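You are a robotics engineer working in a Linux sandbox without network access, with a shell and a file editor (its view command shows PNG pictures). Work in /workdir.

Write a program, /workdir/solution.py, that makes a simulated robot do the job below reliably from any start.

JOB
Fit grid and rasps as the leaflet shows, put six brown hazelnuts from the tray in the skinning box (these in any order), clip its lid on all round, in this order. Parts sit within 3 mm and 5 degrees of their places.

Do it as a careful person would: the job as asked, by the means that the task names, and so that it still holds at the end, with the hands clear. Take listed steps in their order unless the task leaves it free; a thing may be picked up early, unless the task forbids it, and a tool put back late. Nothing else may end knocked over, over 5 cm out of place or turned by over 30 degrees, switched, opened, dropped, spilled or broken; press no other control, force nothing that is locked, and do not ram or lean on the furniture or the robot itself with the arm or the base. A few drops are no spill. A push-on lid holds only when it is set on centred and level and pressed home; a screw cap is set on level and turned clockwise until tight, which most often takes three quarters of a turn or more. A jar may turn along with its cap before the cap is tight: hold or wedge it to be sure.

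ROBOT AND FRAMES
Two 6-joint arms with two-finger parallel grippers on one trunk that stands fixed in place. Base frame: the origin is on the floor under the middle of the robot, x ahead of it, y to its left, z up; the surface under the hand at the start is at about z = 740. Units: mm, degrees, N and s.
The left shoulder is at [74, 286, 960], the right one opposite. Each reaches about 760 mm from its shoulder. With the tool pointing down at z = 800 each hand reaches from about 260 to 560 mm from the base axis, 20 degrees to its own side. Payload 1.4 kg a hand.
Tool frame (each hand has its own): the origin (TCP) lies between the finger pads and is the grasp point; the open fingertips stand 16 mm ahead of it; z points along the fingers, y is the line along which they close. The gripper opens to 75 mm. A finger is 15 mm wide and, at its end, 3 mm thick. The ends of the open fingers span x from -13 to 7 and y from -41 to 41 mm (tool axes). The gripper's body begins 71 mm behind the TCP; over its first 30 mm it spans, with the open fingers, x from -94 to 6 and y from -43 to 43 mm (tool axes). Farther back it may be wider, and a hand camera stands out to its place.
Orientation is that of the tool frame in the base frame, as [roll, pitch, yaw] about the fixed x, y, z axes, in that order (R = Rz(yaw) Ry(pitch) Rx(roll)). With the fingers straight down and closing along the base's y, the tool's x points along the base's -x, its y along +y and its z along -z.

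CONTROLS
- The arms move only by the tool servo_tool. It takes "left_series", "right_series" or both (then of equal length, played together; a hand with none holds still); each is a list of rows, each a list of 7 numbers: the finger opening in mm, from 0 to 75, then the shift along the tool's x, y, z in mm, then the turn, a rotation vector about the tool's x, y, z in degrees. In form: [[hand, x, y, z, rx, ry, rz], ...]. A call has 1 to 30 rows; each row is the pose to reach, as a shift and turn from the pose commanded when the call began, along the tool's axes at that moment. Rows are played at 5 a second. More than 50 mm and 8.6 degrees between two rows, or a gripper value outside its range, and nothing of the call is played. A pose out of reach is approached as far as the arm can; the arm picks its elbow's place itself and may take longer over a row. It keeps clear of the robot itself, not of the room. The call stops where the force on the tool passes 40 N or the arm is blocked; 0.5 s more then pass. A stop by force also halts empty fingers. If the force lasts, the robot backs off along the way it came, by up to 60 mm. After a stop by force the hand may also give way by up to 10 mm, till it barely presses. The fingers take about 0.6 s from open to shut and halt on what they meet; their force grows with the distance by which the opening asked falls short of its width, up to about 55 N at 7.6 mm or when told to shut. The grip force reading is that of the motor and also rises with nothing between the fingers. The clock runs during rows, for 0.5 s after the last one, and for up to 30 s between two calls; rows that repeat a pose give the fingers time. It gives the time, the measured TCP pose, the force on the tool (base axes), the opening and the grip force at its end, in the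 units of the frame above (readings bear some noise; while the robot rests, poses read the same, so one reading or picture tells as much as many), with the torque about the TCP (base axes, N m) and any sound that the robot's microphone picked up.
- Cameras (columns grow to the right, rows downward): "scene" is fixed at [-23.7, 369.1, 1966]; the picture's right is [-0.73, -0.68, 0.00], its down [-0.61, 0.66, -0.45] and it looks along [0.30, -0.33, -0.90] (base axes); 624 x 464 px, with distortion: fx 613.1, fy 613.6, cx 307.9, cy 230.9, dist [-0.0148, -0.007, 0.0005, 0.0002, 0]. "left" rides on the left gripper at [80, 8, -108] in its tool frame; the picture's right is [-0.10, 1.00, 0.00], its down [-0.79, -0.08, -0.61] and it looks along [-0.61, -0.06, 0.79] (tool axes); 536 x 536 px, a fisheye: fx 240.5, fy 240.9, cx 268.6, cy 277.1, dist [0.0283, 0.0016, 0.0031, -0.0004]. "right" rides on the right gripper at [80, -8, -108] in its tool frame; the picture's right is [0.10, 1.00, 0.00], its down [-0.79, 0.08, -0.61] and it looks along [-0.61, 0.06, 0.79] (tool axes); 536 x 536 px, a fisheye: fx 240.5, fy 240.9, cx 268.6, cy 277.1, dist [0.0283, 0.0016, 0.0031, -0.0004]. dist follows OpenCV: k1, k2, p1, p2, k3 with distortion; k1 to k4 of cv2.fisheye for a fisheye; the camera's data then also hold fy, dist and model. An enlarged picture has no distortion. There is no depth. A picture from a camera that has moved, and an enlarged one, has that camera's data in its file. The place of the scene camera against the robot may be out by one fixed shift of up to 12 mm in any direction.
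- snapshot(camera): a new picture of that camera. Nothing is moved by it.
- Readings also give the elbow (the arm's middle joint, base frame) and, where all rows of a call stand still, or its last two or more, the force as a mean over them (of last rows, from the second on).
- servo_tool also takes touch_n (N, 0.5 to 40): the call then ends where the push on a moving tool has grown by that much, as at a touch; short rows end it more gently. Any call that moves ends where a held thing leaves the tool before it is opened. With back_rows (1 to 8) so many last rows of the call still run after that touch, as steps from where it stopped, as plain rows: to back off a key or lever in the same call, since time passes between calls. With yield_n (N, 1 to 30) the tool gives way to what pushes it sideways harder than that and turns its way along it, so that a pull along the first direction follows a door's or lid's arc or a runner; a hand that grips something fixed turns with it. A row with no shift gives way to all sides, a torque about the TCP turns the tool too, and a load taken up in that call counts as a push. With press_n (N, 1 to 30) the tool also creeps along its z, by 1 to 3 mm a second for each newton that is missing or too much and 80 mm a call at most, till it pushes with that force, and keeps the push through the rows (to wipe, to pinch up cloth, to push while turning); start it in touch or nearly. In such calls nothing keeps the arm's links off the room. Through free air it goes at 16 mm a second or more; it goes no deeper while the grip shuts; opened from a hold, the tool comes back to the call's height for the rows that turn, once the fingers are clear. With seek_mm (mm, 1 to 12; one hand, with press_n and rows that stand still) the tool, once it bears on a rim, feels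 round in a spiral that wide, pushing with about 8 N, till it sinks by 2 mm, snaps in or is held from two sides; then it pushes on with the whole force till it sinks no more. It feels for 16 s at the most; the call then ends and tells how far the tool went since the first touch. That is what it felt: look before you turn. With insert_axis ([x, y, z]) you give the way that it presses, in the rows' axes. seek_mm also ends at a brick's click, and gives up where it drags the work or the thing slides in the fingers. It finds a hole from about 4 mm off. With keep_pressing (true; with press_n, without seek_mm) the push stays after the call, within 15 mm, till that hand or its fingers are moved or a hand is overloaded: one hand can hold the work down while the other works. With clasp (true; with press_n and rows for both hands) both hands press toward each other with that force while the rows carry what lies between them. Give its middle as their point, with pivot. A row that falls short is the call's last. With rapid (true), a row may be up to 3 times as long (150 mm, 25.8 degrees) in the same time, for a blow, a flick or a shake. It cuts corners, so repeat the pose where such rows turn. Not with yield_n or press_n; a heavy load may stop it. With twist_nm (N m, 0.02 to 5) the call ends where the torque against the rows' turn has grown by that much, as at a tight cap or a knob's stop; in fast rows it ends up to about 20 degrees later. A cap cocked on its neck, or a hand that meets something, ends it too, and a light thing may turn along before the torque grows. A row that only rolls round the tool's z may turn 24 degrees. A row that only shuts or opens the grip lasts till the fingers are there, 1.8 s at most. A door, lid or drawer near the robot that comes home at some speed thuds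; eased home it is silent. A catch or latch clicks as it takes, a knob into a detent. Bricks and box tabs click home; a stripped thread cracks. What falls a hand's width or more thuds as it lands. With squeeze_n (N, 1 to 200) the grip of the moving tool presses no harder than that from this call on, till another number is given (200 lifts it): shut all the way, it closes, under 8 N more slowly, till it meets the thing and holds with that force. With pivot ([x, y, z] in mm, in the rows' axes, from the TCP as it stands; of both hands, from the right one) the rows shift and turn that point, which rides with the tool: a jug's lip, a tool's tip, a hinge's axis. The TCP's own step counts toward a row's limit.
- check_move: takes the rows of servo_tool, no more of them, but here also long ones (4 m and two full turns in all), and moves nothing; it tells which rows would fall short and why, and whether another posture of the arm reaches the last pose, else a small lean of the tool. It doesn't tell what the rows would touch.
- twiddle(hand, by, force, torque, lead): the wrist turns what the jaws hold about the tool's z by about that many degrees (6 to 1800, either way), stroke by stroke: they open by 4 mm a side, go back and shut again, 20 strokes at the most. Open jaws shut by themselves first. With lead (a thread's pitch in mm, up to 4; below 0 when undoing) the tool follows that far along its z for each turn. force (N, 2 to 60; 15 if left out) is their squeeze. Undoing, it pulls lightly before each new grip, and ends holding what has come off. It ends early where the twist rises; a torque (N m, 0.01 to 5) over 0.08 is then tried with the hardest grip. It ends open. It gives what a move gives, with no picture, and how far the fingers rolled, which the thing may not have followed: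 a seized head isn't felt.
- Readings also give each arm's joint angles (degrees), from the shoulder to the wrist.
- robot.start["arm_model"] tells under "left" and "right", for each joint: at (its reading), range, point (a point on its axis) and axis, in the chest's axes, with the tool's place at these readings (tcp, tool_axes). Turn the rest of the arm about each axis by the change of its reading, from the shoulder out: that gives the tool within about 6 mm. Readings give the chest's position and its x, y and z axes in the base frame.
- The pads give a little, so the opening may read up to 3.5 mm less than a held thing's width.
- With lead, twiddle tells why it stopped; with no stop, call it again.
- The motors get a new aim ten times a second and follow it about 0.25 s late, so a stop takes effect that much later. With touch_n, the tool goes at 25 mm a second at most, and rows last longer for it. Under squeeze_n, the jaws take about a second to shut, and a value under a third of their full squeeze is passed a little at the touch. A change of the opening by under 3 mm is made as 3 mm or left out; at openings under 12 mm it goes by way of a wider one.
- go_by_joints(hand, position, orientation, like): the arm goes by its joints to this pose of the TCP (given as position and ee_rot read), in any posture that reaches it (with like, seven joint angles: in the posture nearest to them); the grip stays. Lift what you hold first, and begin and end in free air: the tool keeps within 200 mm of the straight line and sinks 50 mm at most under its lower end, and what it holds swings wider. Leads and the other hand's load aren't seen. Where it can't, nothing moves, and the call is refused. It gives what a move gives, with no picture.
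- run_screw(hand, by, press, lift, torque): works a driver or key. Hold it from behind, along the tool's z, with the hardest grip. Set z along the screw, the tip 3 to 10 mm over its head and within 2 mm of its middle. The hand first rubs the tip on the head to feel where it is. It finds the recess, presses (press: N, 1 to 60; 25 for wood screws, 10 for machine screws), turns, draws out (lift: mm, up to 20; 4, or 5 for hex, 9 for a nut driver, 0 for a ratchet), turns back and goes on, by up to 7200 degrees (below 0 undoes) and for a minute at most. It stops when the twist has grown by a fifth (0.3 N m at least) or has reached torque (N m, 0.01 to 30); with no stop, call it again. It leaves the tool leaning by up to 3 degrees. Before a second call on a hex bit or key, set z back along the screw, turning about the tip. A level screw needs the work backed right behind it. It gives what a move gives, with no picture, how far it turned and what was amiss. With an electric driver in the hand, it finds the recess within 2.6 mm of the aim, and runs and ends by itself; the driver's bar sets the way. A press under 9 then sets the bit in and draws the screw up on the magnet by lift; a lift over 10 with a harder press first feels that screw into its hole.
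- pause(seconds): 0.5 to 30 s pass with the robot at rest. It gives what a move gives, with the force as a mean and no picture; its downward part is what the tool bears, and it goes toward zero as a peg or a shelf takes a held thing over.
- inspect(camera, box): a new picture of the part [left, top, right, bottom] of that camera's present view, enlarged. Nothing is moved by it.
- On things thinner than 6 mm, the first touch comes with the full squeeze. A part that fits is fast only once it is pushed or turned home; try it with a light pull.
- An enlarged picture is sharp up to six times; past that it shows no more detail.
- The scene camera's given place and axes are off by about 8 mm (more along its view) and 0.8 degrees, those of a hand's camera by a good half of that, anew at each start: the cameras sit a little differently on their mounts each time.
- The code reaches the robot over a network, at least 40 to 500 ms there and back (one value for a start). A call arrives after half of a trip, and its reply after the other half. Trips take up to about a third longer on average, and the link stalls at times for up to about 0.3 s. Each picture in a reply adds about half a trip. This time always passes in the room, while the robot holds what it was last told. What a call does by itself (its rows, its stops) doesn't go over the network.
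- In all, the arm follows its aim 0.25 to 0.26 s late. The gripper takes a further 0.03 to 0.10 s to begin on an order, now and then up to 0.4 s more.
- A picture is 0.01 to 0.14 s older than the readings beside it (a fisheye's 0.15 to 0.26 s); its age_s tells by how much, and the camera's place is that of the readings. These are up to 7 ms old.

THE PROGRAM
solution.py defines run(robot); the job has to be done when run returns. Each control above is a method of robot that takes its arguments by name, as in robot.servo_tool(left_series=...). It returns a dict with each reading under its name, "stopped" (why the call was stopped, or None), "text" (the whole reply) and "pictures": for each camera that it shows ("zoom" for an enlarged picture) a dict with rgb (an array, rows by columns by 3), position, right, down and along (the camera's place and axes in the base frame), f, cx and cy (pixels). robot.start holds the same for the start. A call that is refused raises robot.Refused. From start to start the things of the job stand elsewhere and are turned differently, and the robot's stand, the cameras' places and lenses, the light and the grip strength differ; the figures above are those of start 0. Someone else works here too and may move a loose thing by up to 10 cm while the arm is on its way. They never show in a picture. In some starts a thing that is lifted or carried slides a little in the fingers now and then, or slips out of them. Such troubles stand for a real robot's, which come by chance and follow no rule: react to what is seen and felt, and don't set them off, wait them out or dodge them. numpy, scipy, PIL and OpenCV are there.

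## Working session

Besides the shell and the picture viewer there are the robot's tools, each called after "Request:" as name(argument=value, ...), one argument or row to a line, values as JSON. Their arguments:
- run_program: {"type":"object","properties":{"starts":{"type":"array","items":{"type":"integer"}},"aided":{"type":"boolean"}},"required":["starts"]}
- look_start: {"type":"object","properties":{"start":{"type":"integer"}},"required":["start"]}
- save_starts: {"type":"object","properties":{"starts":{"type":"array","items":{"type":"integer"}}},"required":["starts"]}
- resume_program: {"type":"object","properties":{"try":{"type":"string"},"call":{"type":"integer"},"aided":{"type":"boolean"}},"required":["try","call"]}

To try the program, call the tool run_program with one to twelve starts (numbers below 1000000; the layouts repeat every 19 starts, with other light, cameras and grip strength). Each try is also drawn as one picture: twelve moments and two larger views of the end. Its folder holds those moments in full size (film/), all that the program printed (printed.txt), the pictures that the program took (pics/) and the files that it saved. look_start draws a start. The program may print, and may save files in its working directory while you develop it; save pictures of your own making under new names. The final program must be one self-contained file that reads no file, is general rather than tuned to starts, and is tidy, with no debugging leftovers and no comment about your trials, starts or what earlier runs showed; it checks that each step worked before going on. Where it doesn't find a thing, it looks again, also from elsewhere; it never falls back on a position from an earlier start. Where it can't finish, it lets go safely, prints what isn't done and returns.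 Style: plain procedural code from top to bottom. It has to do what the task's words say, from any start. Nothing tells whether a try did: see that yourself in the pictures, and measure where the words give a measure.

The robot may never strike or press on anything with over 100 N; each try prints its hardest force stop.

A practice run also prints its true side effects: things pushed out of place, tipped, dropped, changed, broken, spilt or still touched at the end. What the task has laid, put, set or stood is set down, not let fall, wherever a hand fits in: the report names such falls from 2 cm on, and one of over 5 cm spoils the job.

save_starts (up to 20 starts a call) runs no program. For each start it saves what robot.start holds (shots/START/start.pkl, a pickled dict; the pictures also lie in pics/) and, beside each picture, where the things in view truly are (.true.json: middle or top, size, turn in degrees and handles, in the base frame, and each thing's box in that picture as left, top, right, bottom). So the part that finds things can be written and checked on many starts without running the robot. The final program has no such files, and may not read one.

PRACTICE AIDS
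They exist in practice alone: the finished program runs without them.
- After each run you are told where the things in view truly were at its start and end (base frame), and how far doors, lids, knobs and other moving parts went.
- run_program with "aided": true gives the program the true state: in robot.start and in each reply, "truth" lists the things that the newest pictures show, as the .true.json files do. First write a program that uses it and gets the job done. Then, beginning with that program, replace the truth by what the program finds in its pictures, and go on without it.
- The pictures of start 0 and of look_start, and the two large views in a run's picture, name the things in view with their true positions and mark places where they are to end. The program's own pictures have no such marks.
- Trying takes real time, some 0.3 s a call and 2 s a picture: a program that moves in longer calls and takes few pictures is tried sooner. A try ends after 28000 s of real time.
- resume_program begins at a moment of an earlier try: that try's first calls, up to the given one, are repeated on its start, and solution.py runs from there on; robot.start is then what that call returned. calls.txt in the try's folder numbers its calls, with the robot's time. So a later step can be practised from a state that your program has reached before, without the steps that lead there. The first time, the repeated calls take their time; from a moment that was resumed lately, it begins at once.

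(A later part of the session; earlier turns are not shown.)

Request:
run_program(
  starts=[60,49,79,50,51,54,55],
  aided=true,
)

```text
start 60: the program ran to its end; ended at 1373 s after 650 calls; force stops 0; side effects: none; picture: runs/028_start60/film.png
truly, at the start (base frame, mm): skinning box middle [578.0, -32.0, 775.0], turned -82.0 degrees; grid middle [415.0, 7.0, 764.0], turned 3.0 degrees; rasp plate middle [642.0, -200.0, 768.0], turned 2.0 degrees; rasp plate middle [622.0, -336.0, 749.0], turned 119.0 degrees; brown hazelnut middle [428.0, -211.0, 749.0], turned -44.0 degrees; skinning box inside top [578.0, -32.0, 755.0], turned -82.0 degrees; brown hazelnut middle [358.0, -178.0, 749.0], turned 92.0 degrees; brown hazelnut middle [385.0, -155.0, 749.0], turned -41.0 degrees; brown hazelnut middle [411.0, -131.0, 749.0], turned -152.0 degrees; brown hazelnut middle [355.0, -141.0, 749.0], turned -17.0 degrees; brown hazelnut middle [393.0, -194.0, 749.0], turned 129.0 degrees; skinning box lid middle [528.0, 198.0, 757.0], turned -119.0 degrees; skinning box front clip middle [464.0, 234.0, 746.0], turned to 0.0 degrees (shut 0.0, open 90.0); skinning box left clip middle [578.0, 289.0, 746.0], turned to 0.0 degrees (shut 0.0, open 90.0); burnt hazelnut middle [369.0, -219.0, 749.0], turned 76.0 degrees; skinning box right clip middle [479.0, 108.0, 746.0], turned to 0.0 degrees (shut 0.0, open 90.0)
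truly, at the end (base frame, mm): skinning box middle [585.0, -31.0, 775.0], turned -83.0 degrees; grid middle [585.0, -32.0, 768.0], turned -84.0 degrees; rasp plate middle [577.0, 28.0, 772.0], turned 97.0 degrees; rasp plate middle [592.0, -91.0, 772.0], turned -83.0 degrees; brown hazelnut middle [619.0, -38.0, 762.0], turned 112.0 degrees; skinning box inside top [585.0, -31.0, 755.0], turned -83.0 degrees; brown hazelnut middle [625.0, -7.0, 763.0], turned -171.0 degrees; brown hazelnut middle [626.0, -23.0, 762.0], turned -9.0 degrees; brown hazelnut middle [555.0, 7.0, 762.0], turned 43.0 degrees; brown hazelnut middle [571.0, -35.0, 762.0], turned -93.0 degrees; brown hazelnut middle [573.0, -14.0, 762.0], turned 135.0 degrees; skinning box lid middle [585.0, -31.0, 822.0], turned 97.0 degrees; burnt hazelnut middle [369.0, -219.0, 749.0], turned 76.0 degrees; tray middle [392.0, -173.0, 748.0], turned 103.0 degrees; burnt hazelnut middle [424.0, -169.0, 749.0], turned 11.0 degrees; plate rack middle [585.0, -243.0, 759.0], turned -89.0 degrees
truly, parts that move: skinning box front clip turns from 0 (shut) to 90 (open) degrees: 0 at the start, 0 to 90 on the way, 90 at the end; skinning box left clip turns from 0 (shut) to 90 (open) degrees: 0 at the start, 0 to 90 on the way, 90 at the end; skinning box right clip turns from 0 (shut) to 90 (open) degrees: 0 at the start, 0 to 90 on the way, 90 at the end; skinning box back clip turns from 0 (shut) to 90 (open) degrees: 0 at the start, 0 to 90 on the way, 90 at the end
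Setback: the first rasp was missed
Setback: the first rasp isn't where it was
Setback: the first rasp isn't where it was
Setback: the first rasp isn't where it was

start 49: the program ran to its end; ended at 952 s after 490 calls; force stops 0; side effects: none; picture: runs/028_start49/film.png
truly, at the start (base frame, mm): skinning box middle [531.0, 155.0, 775.0], turned -69.0 degrees; grid middle [373.0, 156.0, 764.0], turned -92.0 degrees; rasp plate middle [592.0, -6.0, 756.0], turned -94.0 degrees; rasp plate middle [576.0, -136.0, 776.0], turned -94.0 degrees; brown hazelnut middle [419.0, -107.0, 749.0], turned 118.0 degrees; skinning box inside top [531.0, 155.0, 755.0], turned -69.0 degrees; brown hazelnut middle [387.0, -121.0, 749.0], turned 7.0 degrees; brown hazelnut middle [399.0, -39.0, 749.0], turned 115.0 degrees; brown hazelnut middle [426.0, -67.0, 749.0], turned -72.0 degrees; brown hazelnut middle [453.0, -95.0, 749.0], turned -109.0 degrees; brown hazelnut middle [443.0, -131.0, 749.0], turned 142.0 degrees; skinning box lid middle [551.0, 380.0, 757.0], turned -81.0 degrees; burnt hazelnut middle [388.0, -79.0, 749.0], turned 170.0 degrees; burnt hazelnut middle [457.0, -53.0, 749.0], turned -125.0 degrees; tray middle [419.0, -88.0, 748.0], turned -98.0 degrees; skinning box front clip middle [478.0, 369.0, 746.0], turned to 0.0 degrees (shut 0.0, open 90.0)
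truly, at the end (base frame, mm): skinning box middle [531.0, 171.0, 775.0], turned -82.0 degrees; grid middle [531.0, 170.0, 768.0], turned -83.0 degrees; rasp plate middle [540.0, 111.0, 772.0], turned -82.0 degrees; rasp plate middle [523.0, 230.0, 772.0], turned 98.0 degrees; brown hazelnut middle [514.0, 194.0, 762.0], turned 112.0 degrees; skinning box inside top [531.0, 171.0, 755.0], turned -82.0 degrees; brown hazelnut middle [515.0, 215.0, 762.0], turned 49.0 degrees; brown hazelnut middle [491.0, 146.0, 762.0], turned -35.0 degrees; brown hazelnut middle [543.0, 149.0, 762.0], turned -32.0 degrees; brown hazelnut middle [544.0, 132.0, 762.0], turned -32.0 degrees; skinning box lid middle [531.0, 171.0, 822.0], turned 98.0 degrees; skinning box right clip middle [517.0, 262.0, 800.0], turned to 90.0 degrees (shut 0.0, open 90.0); skinning box back clip middle [469.0, 162.0, 800.0], turned to 90.0 degrees (shut 0.0, open 90.0)
truly, parts that move: skinning box front clip turns from 0 (shut) to 90 (open) degrees: 0 at the start, 0 to 90 on the way, 90 at the end; skinning box right clip turns from 0 (shut) to 90 (open) degrees: 0 at the start, 0 to 90 on the way, 90 at the end; skinning box left clip turns from 0 (shut) to 90 (open) degrees: 0 at the start, 0 to 90 on the way, 90 at the end; skinning box back clip turns from 0 (shut) to 90 (open) degrees: 0 at the start, 0 to 90 on the way, 90 at the end

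start 79: the program ran to its end; ended at 1318 s after 629 calls; force stops 0; side effects: none; picture: runs/028_start79/film.png
truly, at the start (base frame, mm): skinning box middle [578.0, -32.0, 775.0], turned -82.0 degrees; grid middle [415.0, 7.0, 764.0], turned 3.0 degrees; rasp plate middle [642.0, -200.0, 768.0], turned 2.0 degrees; rasp plate middle [622.0, -336.0, 749.0], turned 119.0 degrees; brown hazelnut middle [428.0, -211.0, 749.0], turned -44.0 degrees; skinning box inside top [578.0, -32.0, 755.0], turned -82.0 degrees; brown hazelnut middle [358.0, -178.0, 749.0], turned 92.0 degrees; brown hazelnut middle [385.0, -155.0, 749.0], turned -41.0 degrees; brown hazelnut middle [411.0, -131.0, 749.0], turned -152.0 degrees; brown hazelnut middle [355.0, -141.0, 749.0], turned -17.0 degrees; brown hazelnut middle [393.0, -194.0, 749.0], turned 129.0 degrees; skinning box lid middle [528.0, 198.0, 757.0], turned -119.0 degrees; burnt hazelnut middle [369.0, -219.0, 749.0], turned 76.0 degrees; tray middle [392.0, -173.0, 748.0], turned 103.0 degrees; burnt hazelnut middle [424.0, -169.0, 749.0], turned 11.0 degrees; plate rack middle [585.0, -245.0, 759.0], turned -90.0 degrees
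truly, at the end (base frame, mm): skinning box middle [584.0, -21.0, 775.0], turned -85.0 degrees; grid middle [584.0, -21.0, 768.0], turned -84.0 degrees; rasp plate middle [589.0, -80.0, 772.0], turned -85.0 degrees; rasp plate middle [579.0, 39.0, 772.0], turned 95.0 degrees; brown hazelnut middle [594.0, -32.0, 762.0], turned 97.0 degrees; skinning box inside top [584.0, -21.0, 755.0], turned -85.0 degrees; brown hazelnut middle [633.0, -68.0, 762.0], turned 69.0 degrees; brown hazelnut middle [586.0, -66.0, 762.0], turned -58.0 degrees; brown hazelnut middle [597.0, -80.0, 762.0], turned -33.0 degrees; brown hazelnut middle [544.0, -50.0, 763.0], turned 56.0 degrees; brown hazelnut middle [578.0, -6.0, 762.0], turned 1.0 degrees; skinning box lid middle [584.0, -21.0, 822.0], turned -85.0 degrees; burnt hazelnut middle [369.0, -219.0, 749.0], turned 76.0 degrees; tray middle [392.0, -173.0, 748.0], turned 103.0 degrees; burnt hazelnut middle [424.0, -169.0, 749.0], turned 11.0 degrees; plate rack middle [585.0, -244.0, 759.0], turned -89.0 degrees
truly, parts that move: skinning box front clip turns from 0 (shut) to 90 (open) degrees: 0 at the start, 0 to 90 on the way, 90 at the end; skinning box left clip turns from 0 (shut) to 90 (open) degrees: 0 at the start, 0 to 90 on the way, 90 at the end; skinning box right clip turns from 0 (shut) to 90 (open) degrees: 0 at the start, 0 to 90 on the way, 90 at the end; skinning box back clip turns from 0 (shut) to 90 (open) degrees: 0 at the start, 0 to 90 on the way, 90 at the end
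Setback: the grid isn't seen in the fingers
Setback: the second rasp isn't where it was
Setback: no camera can get near enough

start 50: the program ran to its end; ended at 785 s after 405 calls; force stops 0; side effects: none; picture: runs/028_start50/film.png
truly, at the start (base frame, mm): skinning box middle [572.0, -30.0, 775.0], turned 85.0 degrees; grid middle [417.0, 54.0, 764.0], turned -101.0 degrees; rasp plate middle [607.0, -163.0, 776.0], turned -100.0 degrees; rasp plate middle [640.0, -326.0, 768.0], turned -82.0 degrees; brown hazelnut middle [401.0, -205.0, 749.0], turned -66.0 degrees; skinning box inside top [572.0, -30.0, 755.0], turned 85.0 degrees; brown hazelnut middle [371.0, -179.0, 749.0], turned 122.0 degrees; brown hazelnut middle [424.0, -266.0, 749.0], turned 149.0 degrees; brown hazelnut middle [430.0, -229.0, 749.0], turned -103.0 degrees; brown hazelnut middle [368.0, -262.0, 749.0], turned 14.0 degrees; brown hazelnut middle [398.0, -244.0, 749.0], turned 125.0 degrees; skinning box lid middle [476.0, 251.0, 757.0], turned 116.0 degrees; skinning box right clip middle [431.0, 344.0, 746.0], turned to 0.0 degrees (shut 0.0, open 90.0); burnt hazelnut middle [364.0, -221.0, 749.0], turned 176.0 degrees; tray middle [396.0, -225.0, 748.0], turned -92.0 degrees; burnt hazelnut middle [430.0, -187.0, 749.0], turned -119.0 degrees
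truly, at the end (base frame, mm): skinning box middle [574.0, -33.0, 775.0], turned 87.0 degrees; grid middle [574.0, -33.0, 768.0], turned -95.0 degrees; rasp plate middle [578.0, 26.0, 772.0], turned 86.0 degrees; rasp plate middle [571.0, -93.0, 772.0], turned -94.0 degrees; brown hazelnut middle [552.0, -70.0, 763.0], turned 104.0 degrees; skinning box inside top [574.0, -33.0, 755.0], turned 87.0 degrees; brown hazelnut middle [543.0, -32.0, 762.0], turned -45.0 degrees; brown hazelnut middle [589.0, -22.0, 762.0], turned 6.0 degrees; brown hazelnut middle [553.0, 17.0, 762.0], turned 10.0 degrees; brown hazelnut middle [542.0, -14.0, 762.0], turned -58.0 degrees; skinning box lid middle [574.0, -33.0, 822.0], turned -93.0 degrees; burnt hazelnut middle [364.0, -221.0, 749.0], turned 176.0 degrees; tray middle [396.0, -225.0, 748.0], turned -92.0 degrees; burnt hazelnut middle [430.0, -187.0, 749.0], turned -119.0 degrees
truly, parts that move: skinning box right clip turns from 0 (shut) to 90 (open) degrees: 0 at the start, 0 to 90 on the way, 90 at the end; skinning box back clip turns from 0 (shut) to 90 (open) degrees: 0 at the start, 0 to 90 on the way, 90 at the end; skinning box left clip turns from 0 (shut) to 90 (open) degrees: 0 at the start, 0 to 90 on the way, 90 at the end; skinning box front clip turns from 0 (shut) to 90 (open) degrees: 0 at the start, 0 to 90 on the way, 90 at the end

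start 51: the program ran to its end; ended at 764 s after 405 calls; force stops 0; side effects: skin burnt2 was pushed out of place; picture: runs/028_start51/film.png
truly, at the start (base frame, mm): skinning box middle [447.0, 30.0, 775.0], turned -89.0 degrees; grid middle [297.0, 22.0, 764.0], turned 78.0 degrees; rasp plate middle [484.0, -167.0, 776.0], turned -100.0 degrees; rasp plate middle [473.0, -226.0, 776.0], turned -100.0 degrees; brown hazelnut middle [333.0, -191.0, 749.0], turned 40.0 degrees; skinning box inside top [447.0, 30.0, 755.0], turned -89.0 degrees; brown hazelnut middle [251.0, -200.0, 749.0], turned -68.0 degrees; brown hazelnut middle [273.0, -228.0, 749.0], turned 43.0 degrees; brown hazelnut middle [255.0, -257.0, 749.0], turned 67.0 degrees; brown hazelnut middle [312.0, -224.0, 749.0], turned -147.0 degrees; brown hazelnut middle [293.0, -257.0, 749.0], turned 176.0 degrees; skinning box lid middle [419.0, 275.0, 757.0], turned 53.0 degrees; burnt hazelnut middle [335.0, -251.0, 749.0], turned 160.0 degrees; tray middle [291.0, -223.0, 748.0], turned -173.0 degrees; burnt hazelnut middle [291.0, -190.0, 749.0], turned 95.0 degrees; skinning box left clip middle [357.0, 192.0, 746.0], turned to 0.0 degrees (shut 0.0, open 90.0)
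truly, at the end (base frame, mm): skinning box middle [439.0, 38.0, 775.0], turned -92.0 degrees; grid middle [439.0, 38.0, 768.0], turned 89.0 degrees; rasp plate middle [437.0, -22.0, 772.0], turned -92.0 degrees; rasp plate middle [440.0, 97.0, 772.0], turned 88.0 degrees; brown hazelnut middle [470.0, 81.0, 763.0], turned 137.0 degrees; skinning box inside top [439.0, 38.0, 755.0], turned -92.0 degrees; brown hazelnut middle [482.0, 59.0, 762.0], turned 153.0 degrees; brown hazelnut middle [419.0, 39.0, 762.0], turned 178.0 degrees; brown hazelnut middle [415.0, 72.0, 762.0], turned -174.0 degrees; brown hazelnut middle [462.0, 95.0, 762.0], turned 173.0 degrees; skinning box lid middle [439.0, 38.0, 822.0], turned -92.0 degrees; burnt hazelnut middle [326.0, -261.0, 749.0], turned 123.0 degrees; tray middle [288.0, -219.0, 748.0], turned -173.0 degrees; burnt hazelnut middle [289.0, -188.0, 749.0], turned 89.0 degrees; plate rack middle [478.0, -199.0, 759.0], turned -100.0 degrees; skinning box left clip middle [441.0, 130.0, 800.0], turned to 90.0 degrees (shut 0.0, open 90.0)
truly, parts that move: skinning box left clip turns from 0 (shut) to 90 (open) degrees: 0 at the start, 0 to 90 on the way, 90 at the end; skinning box back clip turns from 0 (shut) to 90 (open) degrees: 0 at the start, 0 to 90 on the way, 90 at the end; skinning box front clip turns from 0 (shut) to 90 (open) degrees: 0 at the start, 0 to 90 on the way, 90 at the end; skinning box right clip turns from 0 (shut) to 90 (open) degrees: 0 at the start, 0 to 90 on the way, 90 at the end

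start 54: the program ran to its end; ended at 1096 s after 490 calls; force stops 0; side effects: none; picture: runs/028_start54/film.png
truly, at the start (base frame, mm): skinning box middle [445.0, 82.0, 775.0], turned -92.0 degrees; grid middle [290.0, 73.0, 764.0], turned -109.0 degrees; rasp plate middle [465.0, -72.0, 776.0], turned -82.0 degrees; rasp plate middle [491.0, -236.0, 768.0], turned 113.0 degrees; brown hazelnut middle [273.0, -166.0, 749.0], turned 18.0 degrees; skinning box inside top [445.0, 82.0, 755.0], turned -92.0 degrees; brown hazelnut middle [330.0, -165.0, 749.0], turned 153.0 degrees; brown hazelnut middle [333.0, -128.0, 749.0], turned -98.0 degrees; brown hazelnut middle [302.0, -106.0, 749.0], turned -61.0 degrees; brown hazelnut middle [302.0, -146.0, 749.0], turned 129.0 degrees; brown hazelnut middle [270.0, -83.0, 749.0], turned 126.0 degrees; skinning box lid middle [437.0, 334.0, 757.0], turned 127.0 degrees; burnt hazelnut middle [266.0, -125.0, 749.0], turned -179.0 degrees; tray middle [299.0, -127.0, 748.0], turned -88.0 degrees; burnt hazelnut middle [329.0, -86.0, 749.0], turned -114.0 degrees; skinning box back clip middle [378.0, 289.0, 746.0], turned to 0.0 degrees (shut 0.0, open 90.0)
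truly, at the end (base frame, mm): skinning box middle [453.0, 82.0, 775.0], turned -89.0 degrees; grid middle [452.0, 81.0, 768.0], turned 91.0 degrees; rasp plate middle [452.0, 141.0, 772.0], turned 91.0 degrees; rasp plate middle [454.0, 21.0, 772.0], turned -89.0 degrees; skinning box inside top [453.0, 82.0, 755.0], turned -89.0 degrees; brown hazelnut middle [441.0, 70.0, 763.0], turned 152.0 degrees; brown hazelnut middle [496.0, 120.0, 762.0], turned -111.0 degrees; brown hazelnut middle [496.0, 103.0, 763.0], turned -132.0 degrees; brown hazelnut middle [485.0, 92.0, 762.0], turned 135.0 degrees; skinning box lid middle [453.0, 82.0, 822.0], turned 91.0 degrees; skinning box right clip middle [452.0, 174.0, 800.0], turned to 90.0 degrees (shut 0.0, open 90.0); burnt hazelnut middle [266.0, -125.0, 749.0], turned -179.0 degrees; tray middle [299.0, -127.0, 748.0], turned -88.0 degrees; skinning box back clip middle [391.0, 81.0, 800.0], turned to 90.0 degrees (shut 0.0, open 90.0); tea towel middle [655.0, 429.0, 760.0], its own corners [[669.0, 283.0, 741.0], [717.0, 420.0, 741.0], [602.0, 541.0, 741.0], [605.0, 439.0, 764.0]], 21% lying open; burnt hazelnut middle [329.0, -86.0, 749.0], turned -114.0 degrees
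truly, parts that move: skinning box back clip turns from 0 (shut) to 90 (open) degrees: 0 at the start, 0 to 90 on the way, 90 at the end; skinning box left clip turns from 0 (shut) to 90 (open) degrees: 0 at the start, 0 to 90 on the way, 90 at the end; skinning box right clip turns from 0 (shut) to 90 (open) degrees: 0 at the start, 0 to 90 on the way, 90 at the end; skinning box front clip turns from 0 (shut) to 90 (open) degrees: 0 at the start, 0 to 90 on the way, 90 at the end; light switch rocker turns from -7 (shut) to 7 (open) degrees: 7 at the start, 7 to 7 on the way, 7 at the end
Setback: the box isn't where it was

start 55: the program ran to its end; ended at 756 s after 401 calls; force stops 0; side effects: none; picture: runs/028_start55/film.png
truly, at the start (base frame, mm): skinning box middle [525.0, -15.0, 775.0], turned -86.0 degrees; grid middle [376.0, -75.0, 764.0], turned -177.0 degrees; rasp plate middle [583.0, -194.0, 776.0], turned -85.0 degrees; rasp plate middle [584.0, -236.0, 776.0], turned 100.0 degrees; brown hazelnut middle [430.0, -224.0, 749.0], turned -62.0 degrees; skinning box inside top [525.0, -15.0, 755.0], turned -86.0 degrees; brown hazelnut middle [457.0, -284.0, 749.0], turned 152.0 degrees; brown hazelnut middle [400.0, -283.0, 749.0], turned 17.0 degrees; brown hazelnut middle [430.0, -264.0, 749.0], turned 128.0 degrees; brown hazelnut middle [399.0, -201.0, 749.0], turned 125.0 degrees; brown hazelnut middle [461.0, -247.0, 749.0], turned -99.0 degrees; skinning box lid middle [485.0, 242.0, 757.0], turned 113.0 degrees; burnt hazelnut middle [394.0, -243.0, 749.0], turned 180.0 degrees; tray middle [427.0, -245.0, 748.0], turned -89.0 degrees; burnt hazelnut middle [458.0, -204.0, 749.0], turned -115.0 degrees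; skinning box back clip middle [417.0, 213.0, 746.0], turned to 0.0 degrees (shut 0.0, open 90.0)
truly, at the end (base frame, mm): skinning box middle [525.0, -5.0, 775.0], turned -86.0 degrees; grid middle [524.0, -5.0, 768.0], turned 94.0 degrees; rasp plate middle [528.0, -64.0, 772.0], turned -86.0 degrees; rasp plate middle [521.0, 54.0, 772.0], turned 94.0 degrees; brown hazelnut middle [519.0, 8.0, 762.0], turned -20.0 degrees; skinning box inside top [525.0, -5.0, 755.0], turned -86.0 degrees; brown hazelnut middle [563.0, -38.0, 762.0], turned -94.0 degrees; brown hazelnut middle [525.0, 23.0, 762.0], turned 25.0 degrees; brown hazelnut middle [533.0, -26.0, 762.0], turned 144.0 degrees; brown hazelnut middle [556.0, -1.0, 762.0], turned 40.0 degrees; brown hazelnut middle [499.0, -40.0, 762.0], turned -2.0 degrees; skinning box lid middle [525.0, -5.0, 822.0], turned 94.0 degrees; burnt hazelnut middle [394.0, -243.0, 749.0], turned 180.0 degrees; tray middle [427.0, -245.0, 748.0], turned -89.0 degrees; burnt hazelnut middle [458.0, -204.0, 749.0], turned -115.0 degrees
truly, parts that move: skinning box back clip turns from 0 (shut) to 90 (open) degrees: 0 at the start, 0 to 90 on the way, 90 at the end; skinning box left clip turns from 0 (shut) to 90 (open) degrees: 0 at the start, 0 to 90 on the way, 90 at the end; skinning box right clip turns from 0 (shut) to 90 (open) degrees: 0 at the start, 0 to 90 on the way, 90 at the end; skinning box front clip turns from 0 (shut) to 90 (open) degrees: 0 at the start, 0 to 90 on the way, 90 at the end
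```

```bash
cd /workdir; ls; ls runs | tail -20; wc -l src/*.py; pkill -f mem.txt; ls dev
```

```text
build.py
dev
mont.py
pics
runs
shots
show.py
solution.py
src
start0
v
026_start12
026_start14
026_start15
026_start17
026_start2
026_start7
027_start38
027_start41
027_start44
027_start47
027_start48
027_start53
027_start56
028_start49
028_start50
028_start51
028_start54
028_start55
028_start60
028_start79
   94 src/a_geom.py
  100 src/b_models.py
  214 src/c_vision.py
  167 src/d_arm.py
  129 src/e_room.py
  148 src/f_move.py
  138 src/g_look.py
  340 src/h_find.py
  639 src/i_steps.py
   79 src/j_run.py
 2048 total
base.py
cal_004_start3.pkl
cal_004_start5.pkl
cal_004_start9.pkl
cal_005_start17.pkl
cal_005_start2.pkl
cal_005_start9.pkl
col.py
e1.py
e2.py
e3.py
ed.py
f1.txt
f2.txt
fake.py
fing.py
fits.pkl
fr.py
fr2.py
g.py
hooks.py
k.py
k2.py
l2.sh
lay.py
leaf.py
lg.sh
mv.py
s1.txt
s2.txt
shape.py
st.sh
t1.py
t1.txt
t2.py
t3.py
t4.py
tb.py
tbn.py
tc.py
td.py
td2.py
td3.py
td4.py
td5.py
td6.py
td7.py
tg.py
tg2.py
tg3.py
th.py
th2.py
tk.py
tm.py
tn.py
tn2.py
tomo.py
tp.py
tr.py
trk.py
ts.py
ts2.py
tw.py
u.py
util.py
x1.py
x2.py
x3.py
x4.py
x5.py
x6.py
x7.py
```

```bash
cd /workdir/dev; cat tm.py; echo ------; cat tbn.py; echo -----; cat st.sh; echo ----; cat l2.sh; echo ---; cat ed.py
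```

```text
from util import *
import os
# moves of tray / nuts in the tray according to the truth
for run in sys.argv[1:]:
    known=[];print(run,end=': ')
    for f in sorted(glob.glob(f'../runs/{run}/log*.pkl')):
        l=pickle.load(open(f,'rb'))
        for t in l['truth'] or []:
            if (('nut' in t['name'] and t['centre'][2]<753) or t['name'] in('tray','plate rack')) and not any(k[0]==t['name'] and np.abs(np.subtract(k[1],t['centre'])).max()<(2 if 'nut' not in t['name'] else 4) for k in known):
                known.append((t['name'],t['centre']))
                if l['calls']>30:print(l['calls'],t['name'][:5],*[int(c) for c in t['centre'][:2]],end='; ')
    print()
------
from util import *
for run in sys.argv[1:]:
    known=[];print(run,end=': ')
    for f in sorted(glob.glob(f'../runs/{run}/log*.pkl')):
        l=pickle.load(open(f,'rb'))
        for t in l['truth'] or []:
            k=(*map(int,t['centre']),int(t.get('yaw',0)),t.get('tilt')) if 'burnt' in t['name'] else None
            if k and k not in known: known.append(k);print(l['calls'],*k,end='; ')
    print()
-----
#!/bin/bash
for r in "$@"; do echo -n "$r: "; grep '>>\|!!' /workdir/runs/$r/log.txt | sed "s/RuntimeError//; s/'require'//; s/   >> //; s/ rasp//; s/[][',\"]//g; s/fit_part/fit/; s/slide_box/sl/; s/fill_box/nut/" | tr '\n' '|'; echo; done
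----
#!/bin/bash
/workdir/dev/lg.sh $1 $2 $3 | cut -c4-${4:-90} | sed 's/miss //; s/gap //; s/ -\?0.0 -\?0.0 -\?0.0 -\?0.0 -\?0.0 -\?0.0//; s/  */ /g; s/ rasp//; s/ s-1//' | tr '\n' '|'; echo
---
def ed(p,*pairs):
    p='/workdir/src/'+p+'.py' if '/' not in p else p
    t=open(p).read()
    for a,b in zip(pairs[::2],pairs[1::2]):
        assert t.count(a)==1,(p,t.count(a),a)
        t=t.replace(a,b)
    open(p,'w').write(t)
def fn(p,name,new):
    import re
    p='/workdir/src/'+p+'.py';t=open(p).read()
    m=re.search(rf'^def {name}\(.*?(?=\n\n\n|\n*\Z)',t,re.S|re.M);assert m,name
    t=t[:m.start()]+new.strip('\n')+t[m.end():] if new else t[:m.start()-3]+t[m.end():]
    open(p,'w').write(t)
```

```bash
cd /workdir; cat src/a_geom.py src/b_models.py src/c_vision.py
```

```text
import itertools

import cv2
import numpy as np
from scipy.spatial import ConvexHull
from scipy.spatial.transform import Rotation

TABLE = 740.0
SIDE = {"left": 1.0, "right": -1.0}
OTHER = {"left": "right", "right": "left"}
DOWN = np.diag([-1.0, 1.0, -1.0, 1.0])
UP = np.array([0.0, 0.0, 1.0])
X, Y, Z = 0, 1, 2
inv = np.linalg.inv
norm = np.linalg.norm

state = {}   # the robot, and the estimate of all errors with its covariance
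arms = {}    # for each hand: its readings, its command and its camera
things = {}  # for each thing: its pose and what carries it


# ------------------------------------------------------------------ poses (mm and degrees)

def shift(x=0.0, y=0.0, z=0.0):
    place = np.stack(np.broadcast_arrays(x, y, z), -1)
    T = np.tile(np.eye(4), place.shape[:-1] + (1, 1))
    T[..., :3, 3] = place
    return T


def spin(axis, angle):
    T = np.tile(np.eye(4), np.shape(angle) + (1, 1))
    i, j = (axis + 1) % 3, (axis + 2) % 3
    T[..., i, i] = T[..., j, j] = cos(angle)
    T[..., j, i], T[..., i, j] = sin(angle), -sin(angle)
    return T


def step_pose(step):
    """Pose of six numbers: a shift and a rotation vector."""
    step = np.array(step, float)
    T = shift(*step.T[:3])
    T[..., :3, :3] = Rotation.from_rotvec(step[..., 3:], degrees=True).as_matrix()
    return T


def step_of(T):
    return np.concatenate([T[..., :3, 3], Rotation.from_matrix(T[..., :3, :3]).as_rotvec(degrees=True)], -1)


def apply(T, points):
    return np.asarray(points, float) @ np.swapaxes(T[..., :3, :3], -1, -2) + (
        T[:3, 3] if T.ndim == 2 else T[..., None, :3, 3])


def sin(angle):
    return np.sin(np.radians(angle))


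def cos(angle):
    return np.cos(np.radians(angle))


def angle_of(x, y):
    return np.degrees(np.arctan2(y, x))


def yaw_of(T):
    return angle_of(T[..., 1, 1], -T[..., 0, 1])


def tilt_of(T):
    return np.degrees(np.arccos(np.clip(T[..., 2, 2], -1, 1)))


def upright(T):
    return shift(*T[:2, 3], TABLE) @ spin(Z, yaw_of(T))


def wrap(angle, period=360.0):
    return (angle + period / 2) % period - period / 2


def unit(v):
    return v / (norm(v, axis=-1, keepdims=True) + 1e-12)


def in_batches(function, items, size):
    return np.concatenate([function(part) for part in np.array_split(items, 1 + len(items) // size)])


def combinations(*values):
    """All combinations of the values, one flat array for each argument."""
    return [a.ravel() for a in np.meshgrid(*values, indexing="ij")]

# ------------------------------------------------------------------ shapes of the parts (mm)

def block(xs, ys, zs):
    return np.array(list(itertools.product(xs, ys, zs)), float)


def ring(a, b, radius, z, n=4):
    """Corners of a rectangle with half sides a and b and rounded corners, at height z."""
    return np.array([(sx * (a - radius + radius * np.cos(t)), sy * (b - radius + radius * np.sin(t)), z)
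                     for sx in (1, -1) for sy in (1, -1) for t in np.linspace(0, np.pi / 2, n + 1)])


def faces_of(corners):
    return np.unique(ConvexHull(corners).equations.round(6), axis=0)


def make_model(colour, solids, lines=(), piece=10.0):
    """A shape made of convex solids, its edges cut into short pieces. Lines are edges seen through it."""
    rows = []
    edges = [(np.array(a, float), np.array(b, float), UP * 0, UP * 0) for a, b in lines]
    for corners in solids:
        hull = ConvexHull(corners)
        for i, k in itertools.product(range(len(hull.simplices)), range(3)):
            j = hull.neighbors[i, k]
            if j > i and hull.equations[i, :3] @ hull.equations[j, :3] < 0.9999:
                a, b = corners[np.delete(hull.simplices[i], k)]
                edges.append((a, b, hull.equations[i, :3], hull.equations[j, :3]))
    for a, b, first, second in edges:
        n = max(1, round(norm(b - a) / piece))
        if norm(b - a) > 3:
            rows += [(a + (b - a) * (k + 0.5) / n, (b - a) / (2 * n), first, second) for k in range(n)]
    middle, half, first, second = np.array(rows).transpose(1, 0, 2)
    return dict(colour=colour, middle=middle, half=half, first=first, second=second, clear=bool(lines),
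                solids=solids, faces=[faces_of(s) for s in solids], corners=np.vstack(solids))


def grid_model():
    bars = [block((-63, 63), (y - 1.5, y + 1.5), (10.5, 11.1)) for y in range(-49, 50, 7)]
    ties = [block((x - 2, x + 2), (-50.5, 50.5), (10.5, 11.1)) for x in (-61, -30.5, 0, 30.5, 61)]
    post = np.vstack([ring(6.6, 6.6, 6.6, 11.1, 3), ring(6.6, 6.6, 6.6, 46.8, 3), ring(5.6, 5.6, 5.6, 47.8, 3)])
    model = make_model("teal", bars + ties + [post], piece=14.0)
    return dict(model, rough=make_model("teal", [block((-63, 63), (-50.5, 50.5), (8, 11)), post]))


def rasp_model():
    plate = np.vstack([block((-2, 2), (-51, 51), (2.5, 56)), block((-2, 2), (-48.5, 48.5), (0,))])
    return make_model("warm", [plate, block((2, 22), (-2, 2), (30, 56))], piece=7.0)


def flap_corners(half_width):
    """A clip's outer face in its hinge's frame: x points away from the hinge, y along it."""
    return np.vstack([block((-2.5, 17.1), (-half_width, half_width), (0.6, 1)),
                      block((26.2,), (12 - half_width, half_width - 12), (0.6, 1))])


HINGES = [(spin(Z, 90 * k) @ shift((92.5, 62.5)[k % 2], 0, 6), (28, 45)[k % 2]) for k in range(4)]


def lid_model(angles=(0, 0, 0, 0)):
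    flaps = [apply(hinge @ spin(Y, angle), flap_corners(half)) for (hinge, half), angle in zip(HINGES, angles)]
    handle = np.vstack([ring(30, 7, 3, 10.2, 2), ring(30, 7, 3, 31, 2), ring(29.1, 6.1, 2.1, 33.1, 2),
                        ring(27, 4, 0.3, 34, 2)])
    return make_model("teal", flaps + [handle])


def mirrored(lines):
    return [(np.multiply(a, m), np.multiply(b, m)) for a, b in lines
            for m in ((1, 1, 1), (-1, 1, 1), (1, -1, 1), (-1, -1, 1))]


def box_model():
    lines = []
    for inset, z in ((2.0, 69.2), (1.7, 4.5)):
        lines += [((0, 55 - inset, z), (76, 55 - inset, z)), ((85 - inset, 0, z), (85 - inset, 46, z))]
    body = np.vstack([ring(85, 55, 7, 1.8, 3), ring(85, 55, 7, 69.8, 3)])
    lugs = [block((85 * s, 90.7 * s), (-20.8, 20.8), (60.7, 64.5)) for s in (1, -1)]
    lugs += [block((-33.8, 33.8), (55 * s, 60.7 * s), (60.7, 64.5)) for s in (1, -1)]
    return make_model("milky", [body] + lugs, mirrored(lines))


FINGER = [[(5.5, 0, 16), (5.5, 2.9, 16), (-3.3, 2.9, 16), (-3.3, -0.2, 16)],
          [(6.5, 0, 12.2), (6.5, 3.5, 12.2), (-7, 3.5, 12.2), (-7, -0.15, 12.2)],
          [(6.5, 0.7, -10.7), (6.5, 7.6, -10.7), (-29.5, 7.6, -10.7), (-29.5, 0.7, -10.7)],
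          [(6.5, 3, -60), (6.5, 27.8, -60), (-97, 27.8, -60), (-97, 3.5, -60)]]


def finger_sections(gap):
    """Four cross-sections of each finger, from the tip to the root, in the tool's frame."""
    return [(np.array(FINGER) + (0, gap / 2, 0)) * (1, side, 1) for side in (1, -1)]


def finger_solids(gap):
    return [np.vstack(part) for finger in finger_sections(gap) for part in (finger[:3], finger[2:])]


MODELS = dict(grid=grid_model(), rasp=rasp_model(), lid=lid_model(), box=box_model(),
              tray=make_model("pale", [np.vstack([ring(90, 75, 24, 15, 3), ring(78, 63, 14, 0, 3)])]),
              nut=dict(corners=block((-25, 25), (-25, 25), (0,))))


# ------------------------------------------------------------------ fitting a shape to a picture

def project(picture, points):
    """Pixels of points given in the camera's frame."""
    x, y, z = np.moveaxis(np.asarray(points, float), -1, 0)
    if picture.get("model") == "fisheye":
        radius = np.hypot(x, y) + 1e-9
        angle = np.arctan2(radius, z)
        scale = angle * np.polyval([*picture["dist"][::-1], 1], angle ** 2) / radius
    else:
        scale = 1 / np.maximum(z, 1e-3)
    return np.stack([x * scale * picture["f"] + picture["cx"],
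                     y * scale * picture.get("fy", picture["f"]) + picture["cy"]], -1)


def in_picture(picture, pixels, margin=3):
    height, width = picture["rgb"].shape[:2]
    inside = np.all((pixels > margin) & (pixels < (width - 1 - margin, height - 1 - margin)), axis=-1)
    if picture.get("model") == "fisheye":
        inside &= norm(pixels - (picture["cx"], picture["cy"]), axis=-1) < 0.485 * width - margin
    return inside


def sample(image, pixels):
    count = pixels.size // 2
    rows = np.resize(pixels.astype(np.float32), (1 + count // 1000, 1000, 2))
    values = cv2.remap(image, rows, None, cv2.INTER_LINEAR, borderMode=cv2.BORDER_REPLICATE)
    return values.reshape((-1,) + image.shape[2:])[:count].reshape(pixels.shape[:-1] + image.shape[2:])


def ramp(value, low, high):
    return np.clip((value - low) / (high - low), 0, 1)


def likeness(rgb, colour):
    """How much each pixel has the given colour, from 0 to 1."""
    r, g, b = np.moveaxis(rgb.astype(np.float32) + 4, -1, 0)
    if colour == "teal":
        return ramp(np.minimum(g, b) / r, 1.15, 1.4)
    if colour == "orange":
        r = r * (1 + 0.22 * ramp(r, 235, 259))
        return ramp(b / r, 0.56, 0.38) * ramp(g / r, 0.78, 0.66) * ramp(r, 50, 90)
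    if colour == "glare":
        return ramp(r, 235, 252) * ramp(b / r, 0.9, 0.8)
    if colour == "warm":
        return np.maximum(likeness(rgb, "orange"), 0.6 * likeness(rgb, "glare"))
    if colour == "brown":
        return ramp((g + b) / r, 1.7, 1.25)
    if colour == "reddish":
        return ramp(g / r, 0.79, 0.68)
    if colour == "dark":
        return ramp(np.maximum(r, b), 130, 90) * ramp(abs(r - b), 45, 25)
    if colour == "walnut":
        return ramp(g, 95, 65) * ramp(g / r, 0.92, 0.84) * ramp(r - b, 110, 80)
    if colour == "pale":
        return ramp(b / r, 0.64, 0.82)
    return ramp(b / r, 0.45, 1.0)


def fading(rgb, colour):
    """How much each pixel may be the given colour washed out by glare."""
    r, g, b = np.moveaxis(rgb + 4, -1, 0)
    tint = dict(teal=np.minimum(g, b) / r, warm=np.sqrt(r / b)).get(colour, 0)
    return 0.7 * ramp(np.maximum(r, g), 180, 220) * ramp(tint, 1.04, 1.12)


def colour_map(picture, colour):
    if colour not in picture:
        picture[colour] = likeness(cv2.blur(picture["rgb"], (3, 3)), colour)
    return picture[colour]


def blocked(eye, points, solids, reach=1.0):
    """Whether the rays from the eye to the points (times reach) pass through one of the solids."""
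    hit = np.zeros(len(points), bool)
    for faces in solids:
        rate = (points - eye) @ faces[:, :3].T
        at = -(faces[:, :3] @ eye + faces[:, 3]) / np.where(rate == 0, 1e-12, rate)
        enter = np.where(rate < 0, at, 0).max(1)
        leave = np.where(rate >= 0, at, reach).min(1)
        hit |= enter < np.minimum(leave, reach)
    return hit


def visible_edges(picture, model, T, screens=(), outline_only=False):
    """The pieces of edge that the camera sees of a model at pose T. Screens are solids in the camera's frame."""
    eye = inv(T)[:3, 3]
    middle, half, first, second = (model[key] for key in ("middle", "half", "first", "second"))
    ray = middle - eye
    facing = [(normal * ray).sum(1) < 0 for normal in (first, second)]
    out = unit(np.cross(half, ray))
    out[(out * (first + second)).sum(1) < 0] *= -1
    outline = facing[0] != facing[1]
    inner = (facing[0] | facing[1]) & (outline | ((first * second).sum(1) < 0.5))
    for end in (-0.7, 0.7):
        at = middle + end * half
        outline[outline] = ~blocked(eye, (at + 0.8 * out)[outline], model["faces"], 9.0)
        if not outline_only and not model["clear"]:
            inner[inner] = ~blocked(eye, (at + 0.2 * (first + second))[inner], model["faces"])
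    keep = outline if outline_only else outline | inner | ~first.any(1)
    keep = keep & in_picture(picture, project(picture, apply(T, middle)), 5)
    for end in (-1, 1):
        keep[keep] = ~blocked(np.zeros(3), apply(T, (middle + end * half)[keep]), screens)
    middle, half, out = middle[keep], half[keep], out[keep]
    pixel = project(picture, apply(T, middle))
    along = (project(picture, apply(T, middle + half)) - project(picture, apply(T, middle - half))) / 2
    across = unit(along[:, ::-1] * (1, -1))
    scale = ((project(picture, apply(T, middle + out)) - pixel) * across).sum(1)
    motion = np.moveaxis(project(picture, apply(T @ step_pose(0.01 * np.eye(6)), middle)) - pixel, 0, -1) * 100
    return dict(pixel=pixel, along=along, across=across * np.sign(scale)[:, None], scale=abs(scale),
                motion=motion, outline=outline[keep], veiled=blocked(np.zeros(3), apply(T, middle), picture["veil"]))


def edge_candidates(picture, model, edges, reach):
    """For each piece, the offsets (pixels) and strengths of the four best steps in colour across it."""
    offsets = np.arange(-reach - 3, reach + 3.1, 0.5)
    spots = (edges["pixel"][:, None, None] + offsets[:, None, None] * edges["across"][:, None, None]
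             + np.linspace(-0.7, 0.7, 9)[:, None] * edges["along"][:, None, None])
    profile = sample(picture["float"], spots).mean(2)
    slope = profile[:, 7:-3] + profile[:, 6:-4] - profile[:, 4:-6] - profile[:, 3:-7]
    strength = norm(slope, axis=2) / 3
    weight = strength / (strength + 4)
    haze = 0.75 * profile.min((1, 2)) * (edges["veiled"] & (not model["clear"]))
    like = np.maximum(likeness(profile - haze[:, None, None], model["colour"]), fading(profile, model["colour"]))
    inside, outside = like[:, :-10], like[:, 10:]
    if model["clear"]:
        weight *= np.where(edges["outline"][:, None], 0.6 + 0.4 * ramp(inside - outside, 0, 0.1), 0.6)
    else:
        weight *= np.where(edges["outline"][:, None], 0.05 + 0.3 * inside + 0.65 * ramp(inside - outside, 0, 0.6),
                           0.5 * np.minimum(inside, outside))
    before, here, after = strength[:, :-2], strength[:, 1:-1], strength[:, 2:]
    weight = weight[:, 1:-1] * ((here > before) & (here >= after) & (here > 1.0))
    place = offsets[6:-6] + 0.25 * (after - before) / np.maximum(2 * here - before - after, 1e-6)
    best = np.argsort(-weight, axis=1)[:, :4]
    return np.clip(np.take_along_axis(place, best, 1), -99, 99), np.take_along_axis(weight, best, 1)


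def refine(picture, model, T, cover, screens=(), reaches=(4.0, 3.0, 2.0, 1.2, 1.2)):
    """Pulls a pose (model to camera) onto the picture's edges. Gives it, its covariance and the share found."""
    start, prior = T, inv(cover)
    for reach in reaches:
        edges = visible_edges(picture, model, T, screens)
        if len(edges["pixel"]) < 8:
            return dict(T=T, share=0.0)
        scale = np.median(edges["scale"])
        place, weight = edge_candidates(picture, model, edges, max(2, round(reach * scale)))
        J = np.einsum("nij,ni->nj", edges["motion"], edges["across"])
        step, gone = np.zeros(6), step_of(inv(start) @ T)
        for width in np.geomspace(max(0.6 * reach * scale, 1.0), max(0.25 * reach * scale, 0.8), 6):
            miss = place - (J @ step)[:, None]
            vote = weight * np.exp(-0.5 * (miss / width) ** 2)
            trust = vote.sum(1) / (vote.sum(1) + 0.15)
            pull = (vote * miss).sum(1) / (vote.sum(1) + 1e-9)
            information = J.T @ (J * trust[:, None]) / width ** 2
            step += np.linalg.solve(information + prior, J.T @ (trust * pull) / width ** 2 - prior @ (gone + step))
        T = T @ step_pose(step)
    found = vote.max(1) > 0.12
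    counted = edges["outline"] & (found | ~edges["veiled"]) | model["clear"]
    cover = inv(information + np.eye(6) / 400)
    return dict(T=T, bias=cover @ prior @ (gone + step), cover=cover, merit=found.sum() * found.mean() ** 2,
                share=found[counted].sum() / max(counted.sum(), 12), edges=edges, found=found)


def search(picture, model, T, spread, screens=(), rounds=(12.0, 6.0, 3.0)):
    """Moves a pose within the spread (six columns of steps) till its outline encloses the model's colour."""
    random, model = np.random.default_rng(0), model.get("rough", model)
    like = colour_map(picture, model["colour"])
    mean, cover, score = np.zeros(6), np.eye(6), -1.0
    for blur in rounds:
        here = mean
        edges = visible_edges(picture, model, T @ step_pose(spread @ here), screens, True)
        if len(edges["pixel"]) < 8:
            return T, -1.0
        size = max(1.0, blur * np.median(edges["scale"]) / 2)
        soft = cv2.GaussianBlur(like, (0, 0), size * 0.8)
        for _ in range(4):
            tries = random.multivariate_normal(mean, cover, 400)
            spots = edges["pixel"] + np.einsum("nij,kj->kni", edges["motion"] @ spread, tries - here)
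            gain = sample(soft, spots - size * edges["across"]) - sample(soft, spots + size * edges["across"])
            scores = gain.mean(1) - 0.003 * (tries ** 2).sum(1)
            best = tries[np.argsort(-scores)[:30]]
            mean, cover, score = best.mean(0), 0.7 * np.cov(best.T) + 0.3 * cover, scores.max()
    return T @ step_pose(spread @ mean), score


def in_view(picture, points, screens=()):
    """The pixels of points of the room, and whether the picture shows them."""
    rays = apply(inv(picture["pose"]), points)
    pixels = project(picture, rays)
    shown = in_picture(picture, pixels)
    shown[shown] = ~blocked(np.zeros(3), rays[shown], [*picture["grippers"], *screens])
    return pixels, shown


def find_nuts(pictures, places, colour, least=0.4):
    """Those of the places at which a ball of the colour stands out from what is round it, the clearest first."""
    scores = np.zeros(len(places))
    turn = np.arange(0, 360, 30)[:, None, None]
    for picture in pictures:
        shown = in_view(picture, places, solids_of(things.keys() & RASPS, picture["pose"], 3))[1]
        rays = apply(inv(picture["pose"]), places[shown])
        across = unit(np.cross(rays, (0, 1, 0)))
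        circle = cos(turn) * across + sin(turn) * unit(np.cross(rays, across))
        like = colour_map(picture, colour)
        core, inner, outer = (sample(like, project(picture, rays + radius * circle)) for radius in (3, 6.5, 10.5))
        contrast = 0.5 * (inner - outer).mean(0) + 0.5 * np.quantile(inner - outer, 0.35, axis=0)
        scores[shown] = np.maximum(scores[shown], contrast * ramp((core + inner).mean(0), 0.9, 1.2))
    found = []
    while scores.max() > least:
        near = norm(places - places[scores.argmax()], axis=1)
        found.append(places[(near < 5) & (scores > 0.85 * scores.max())].mean(0))
        scores[near < 13] = 0
    return found
```

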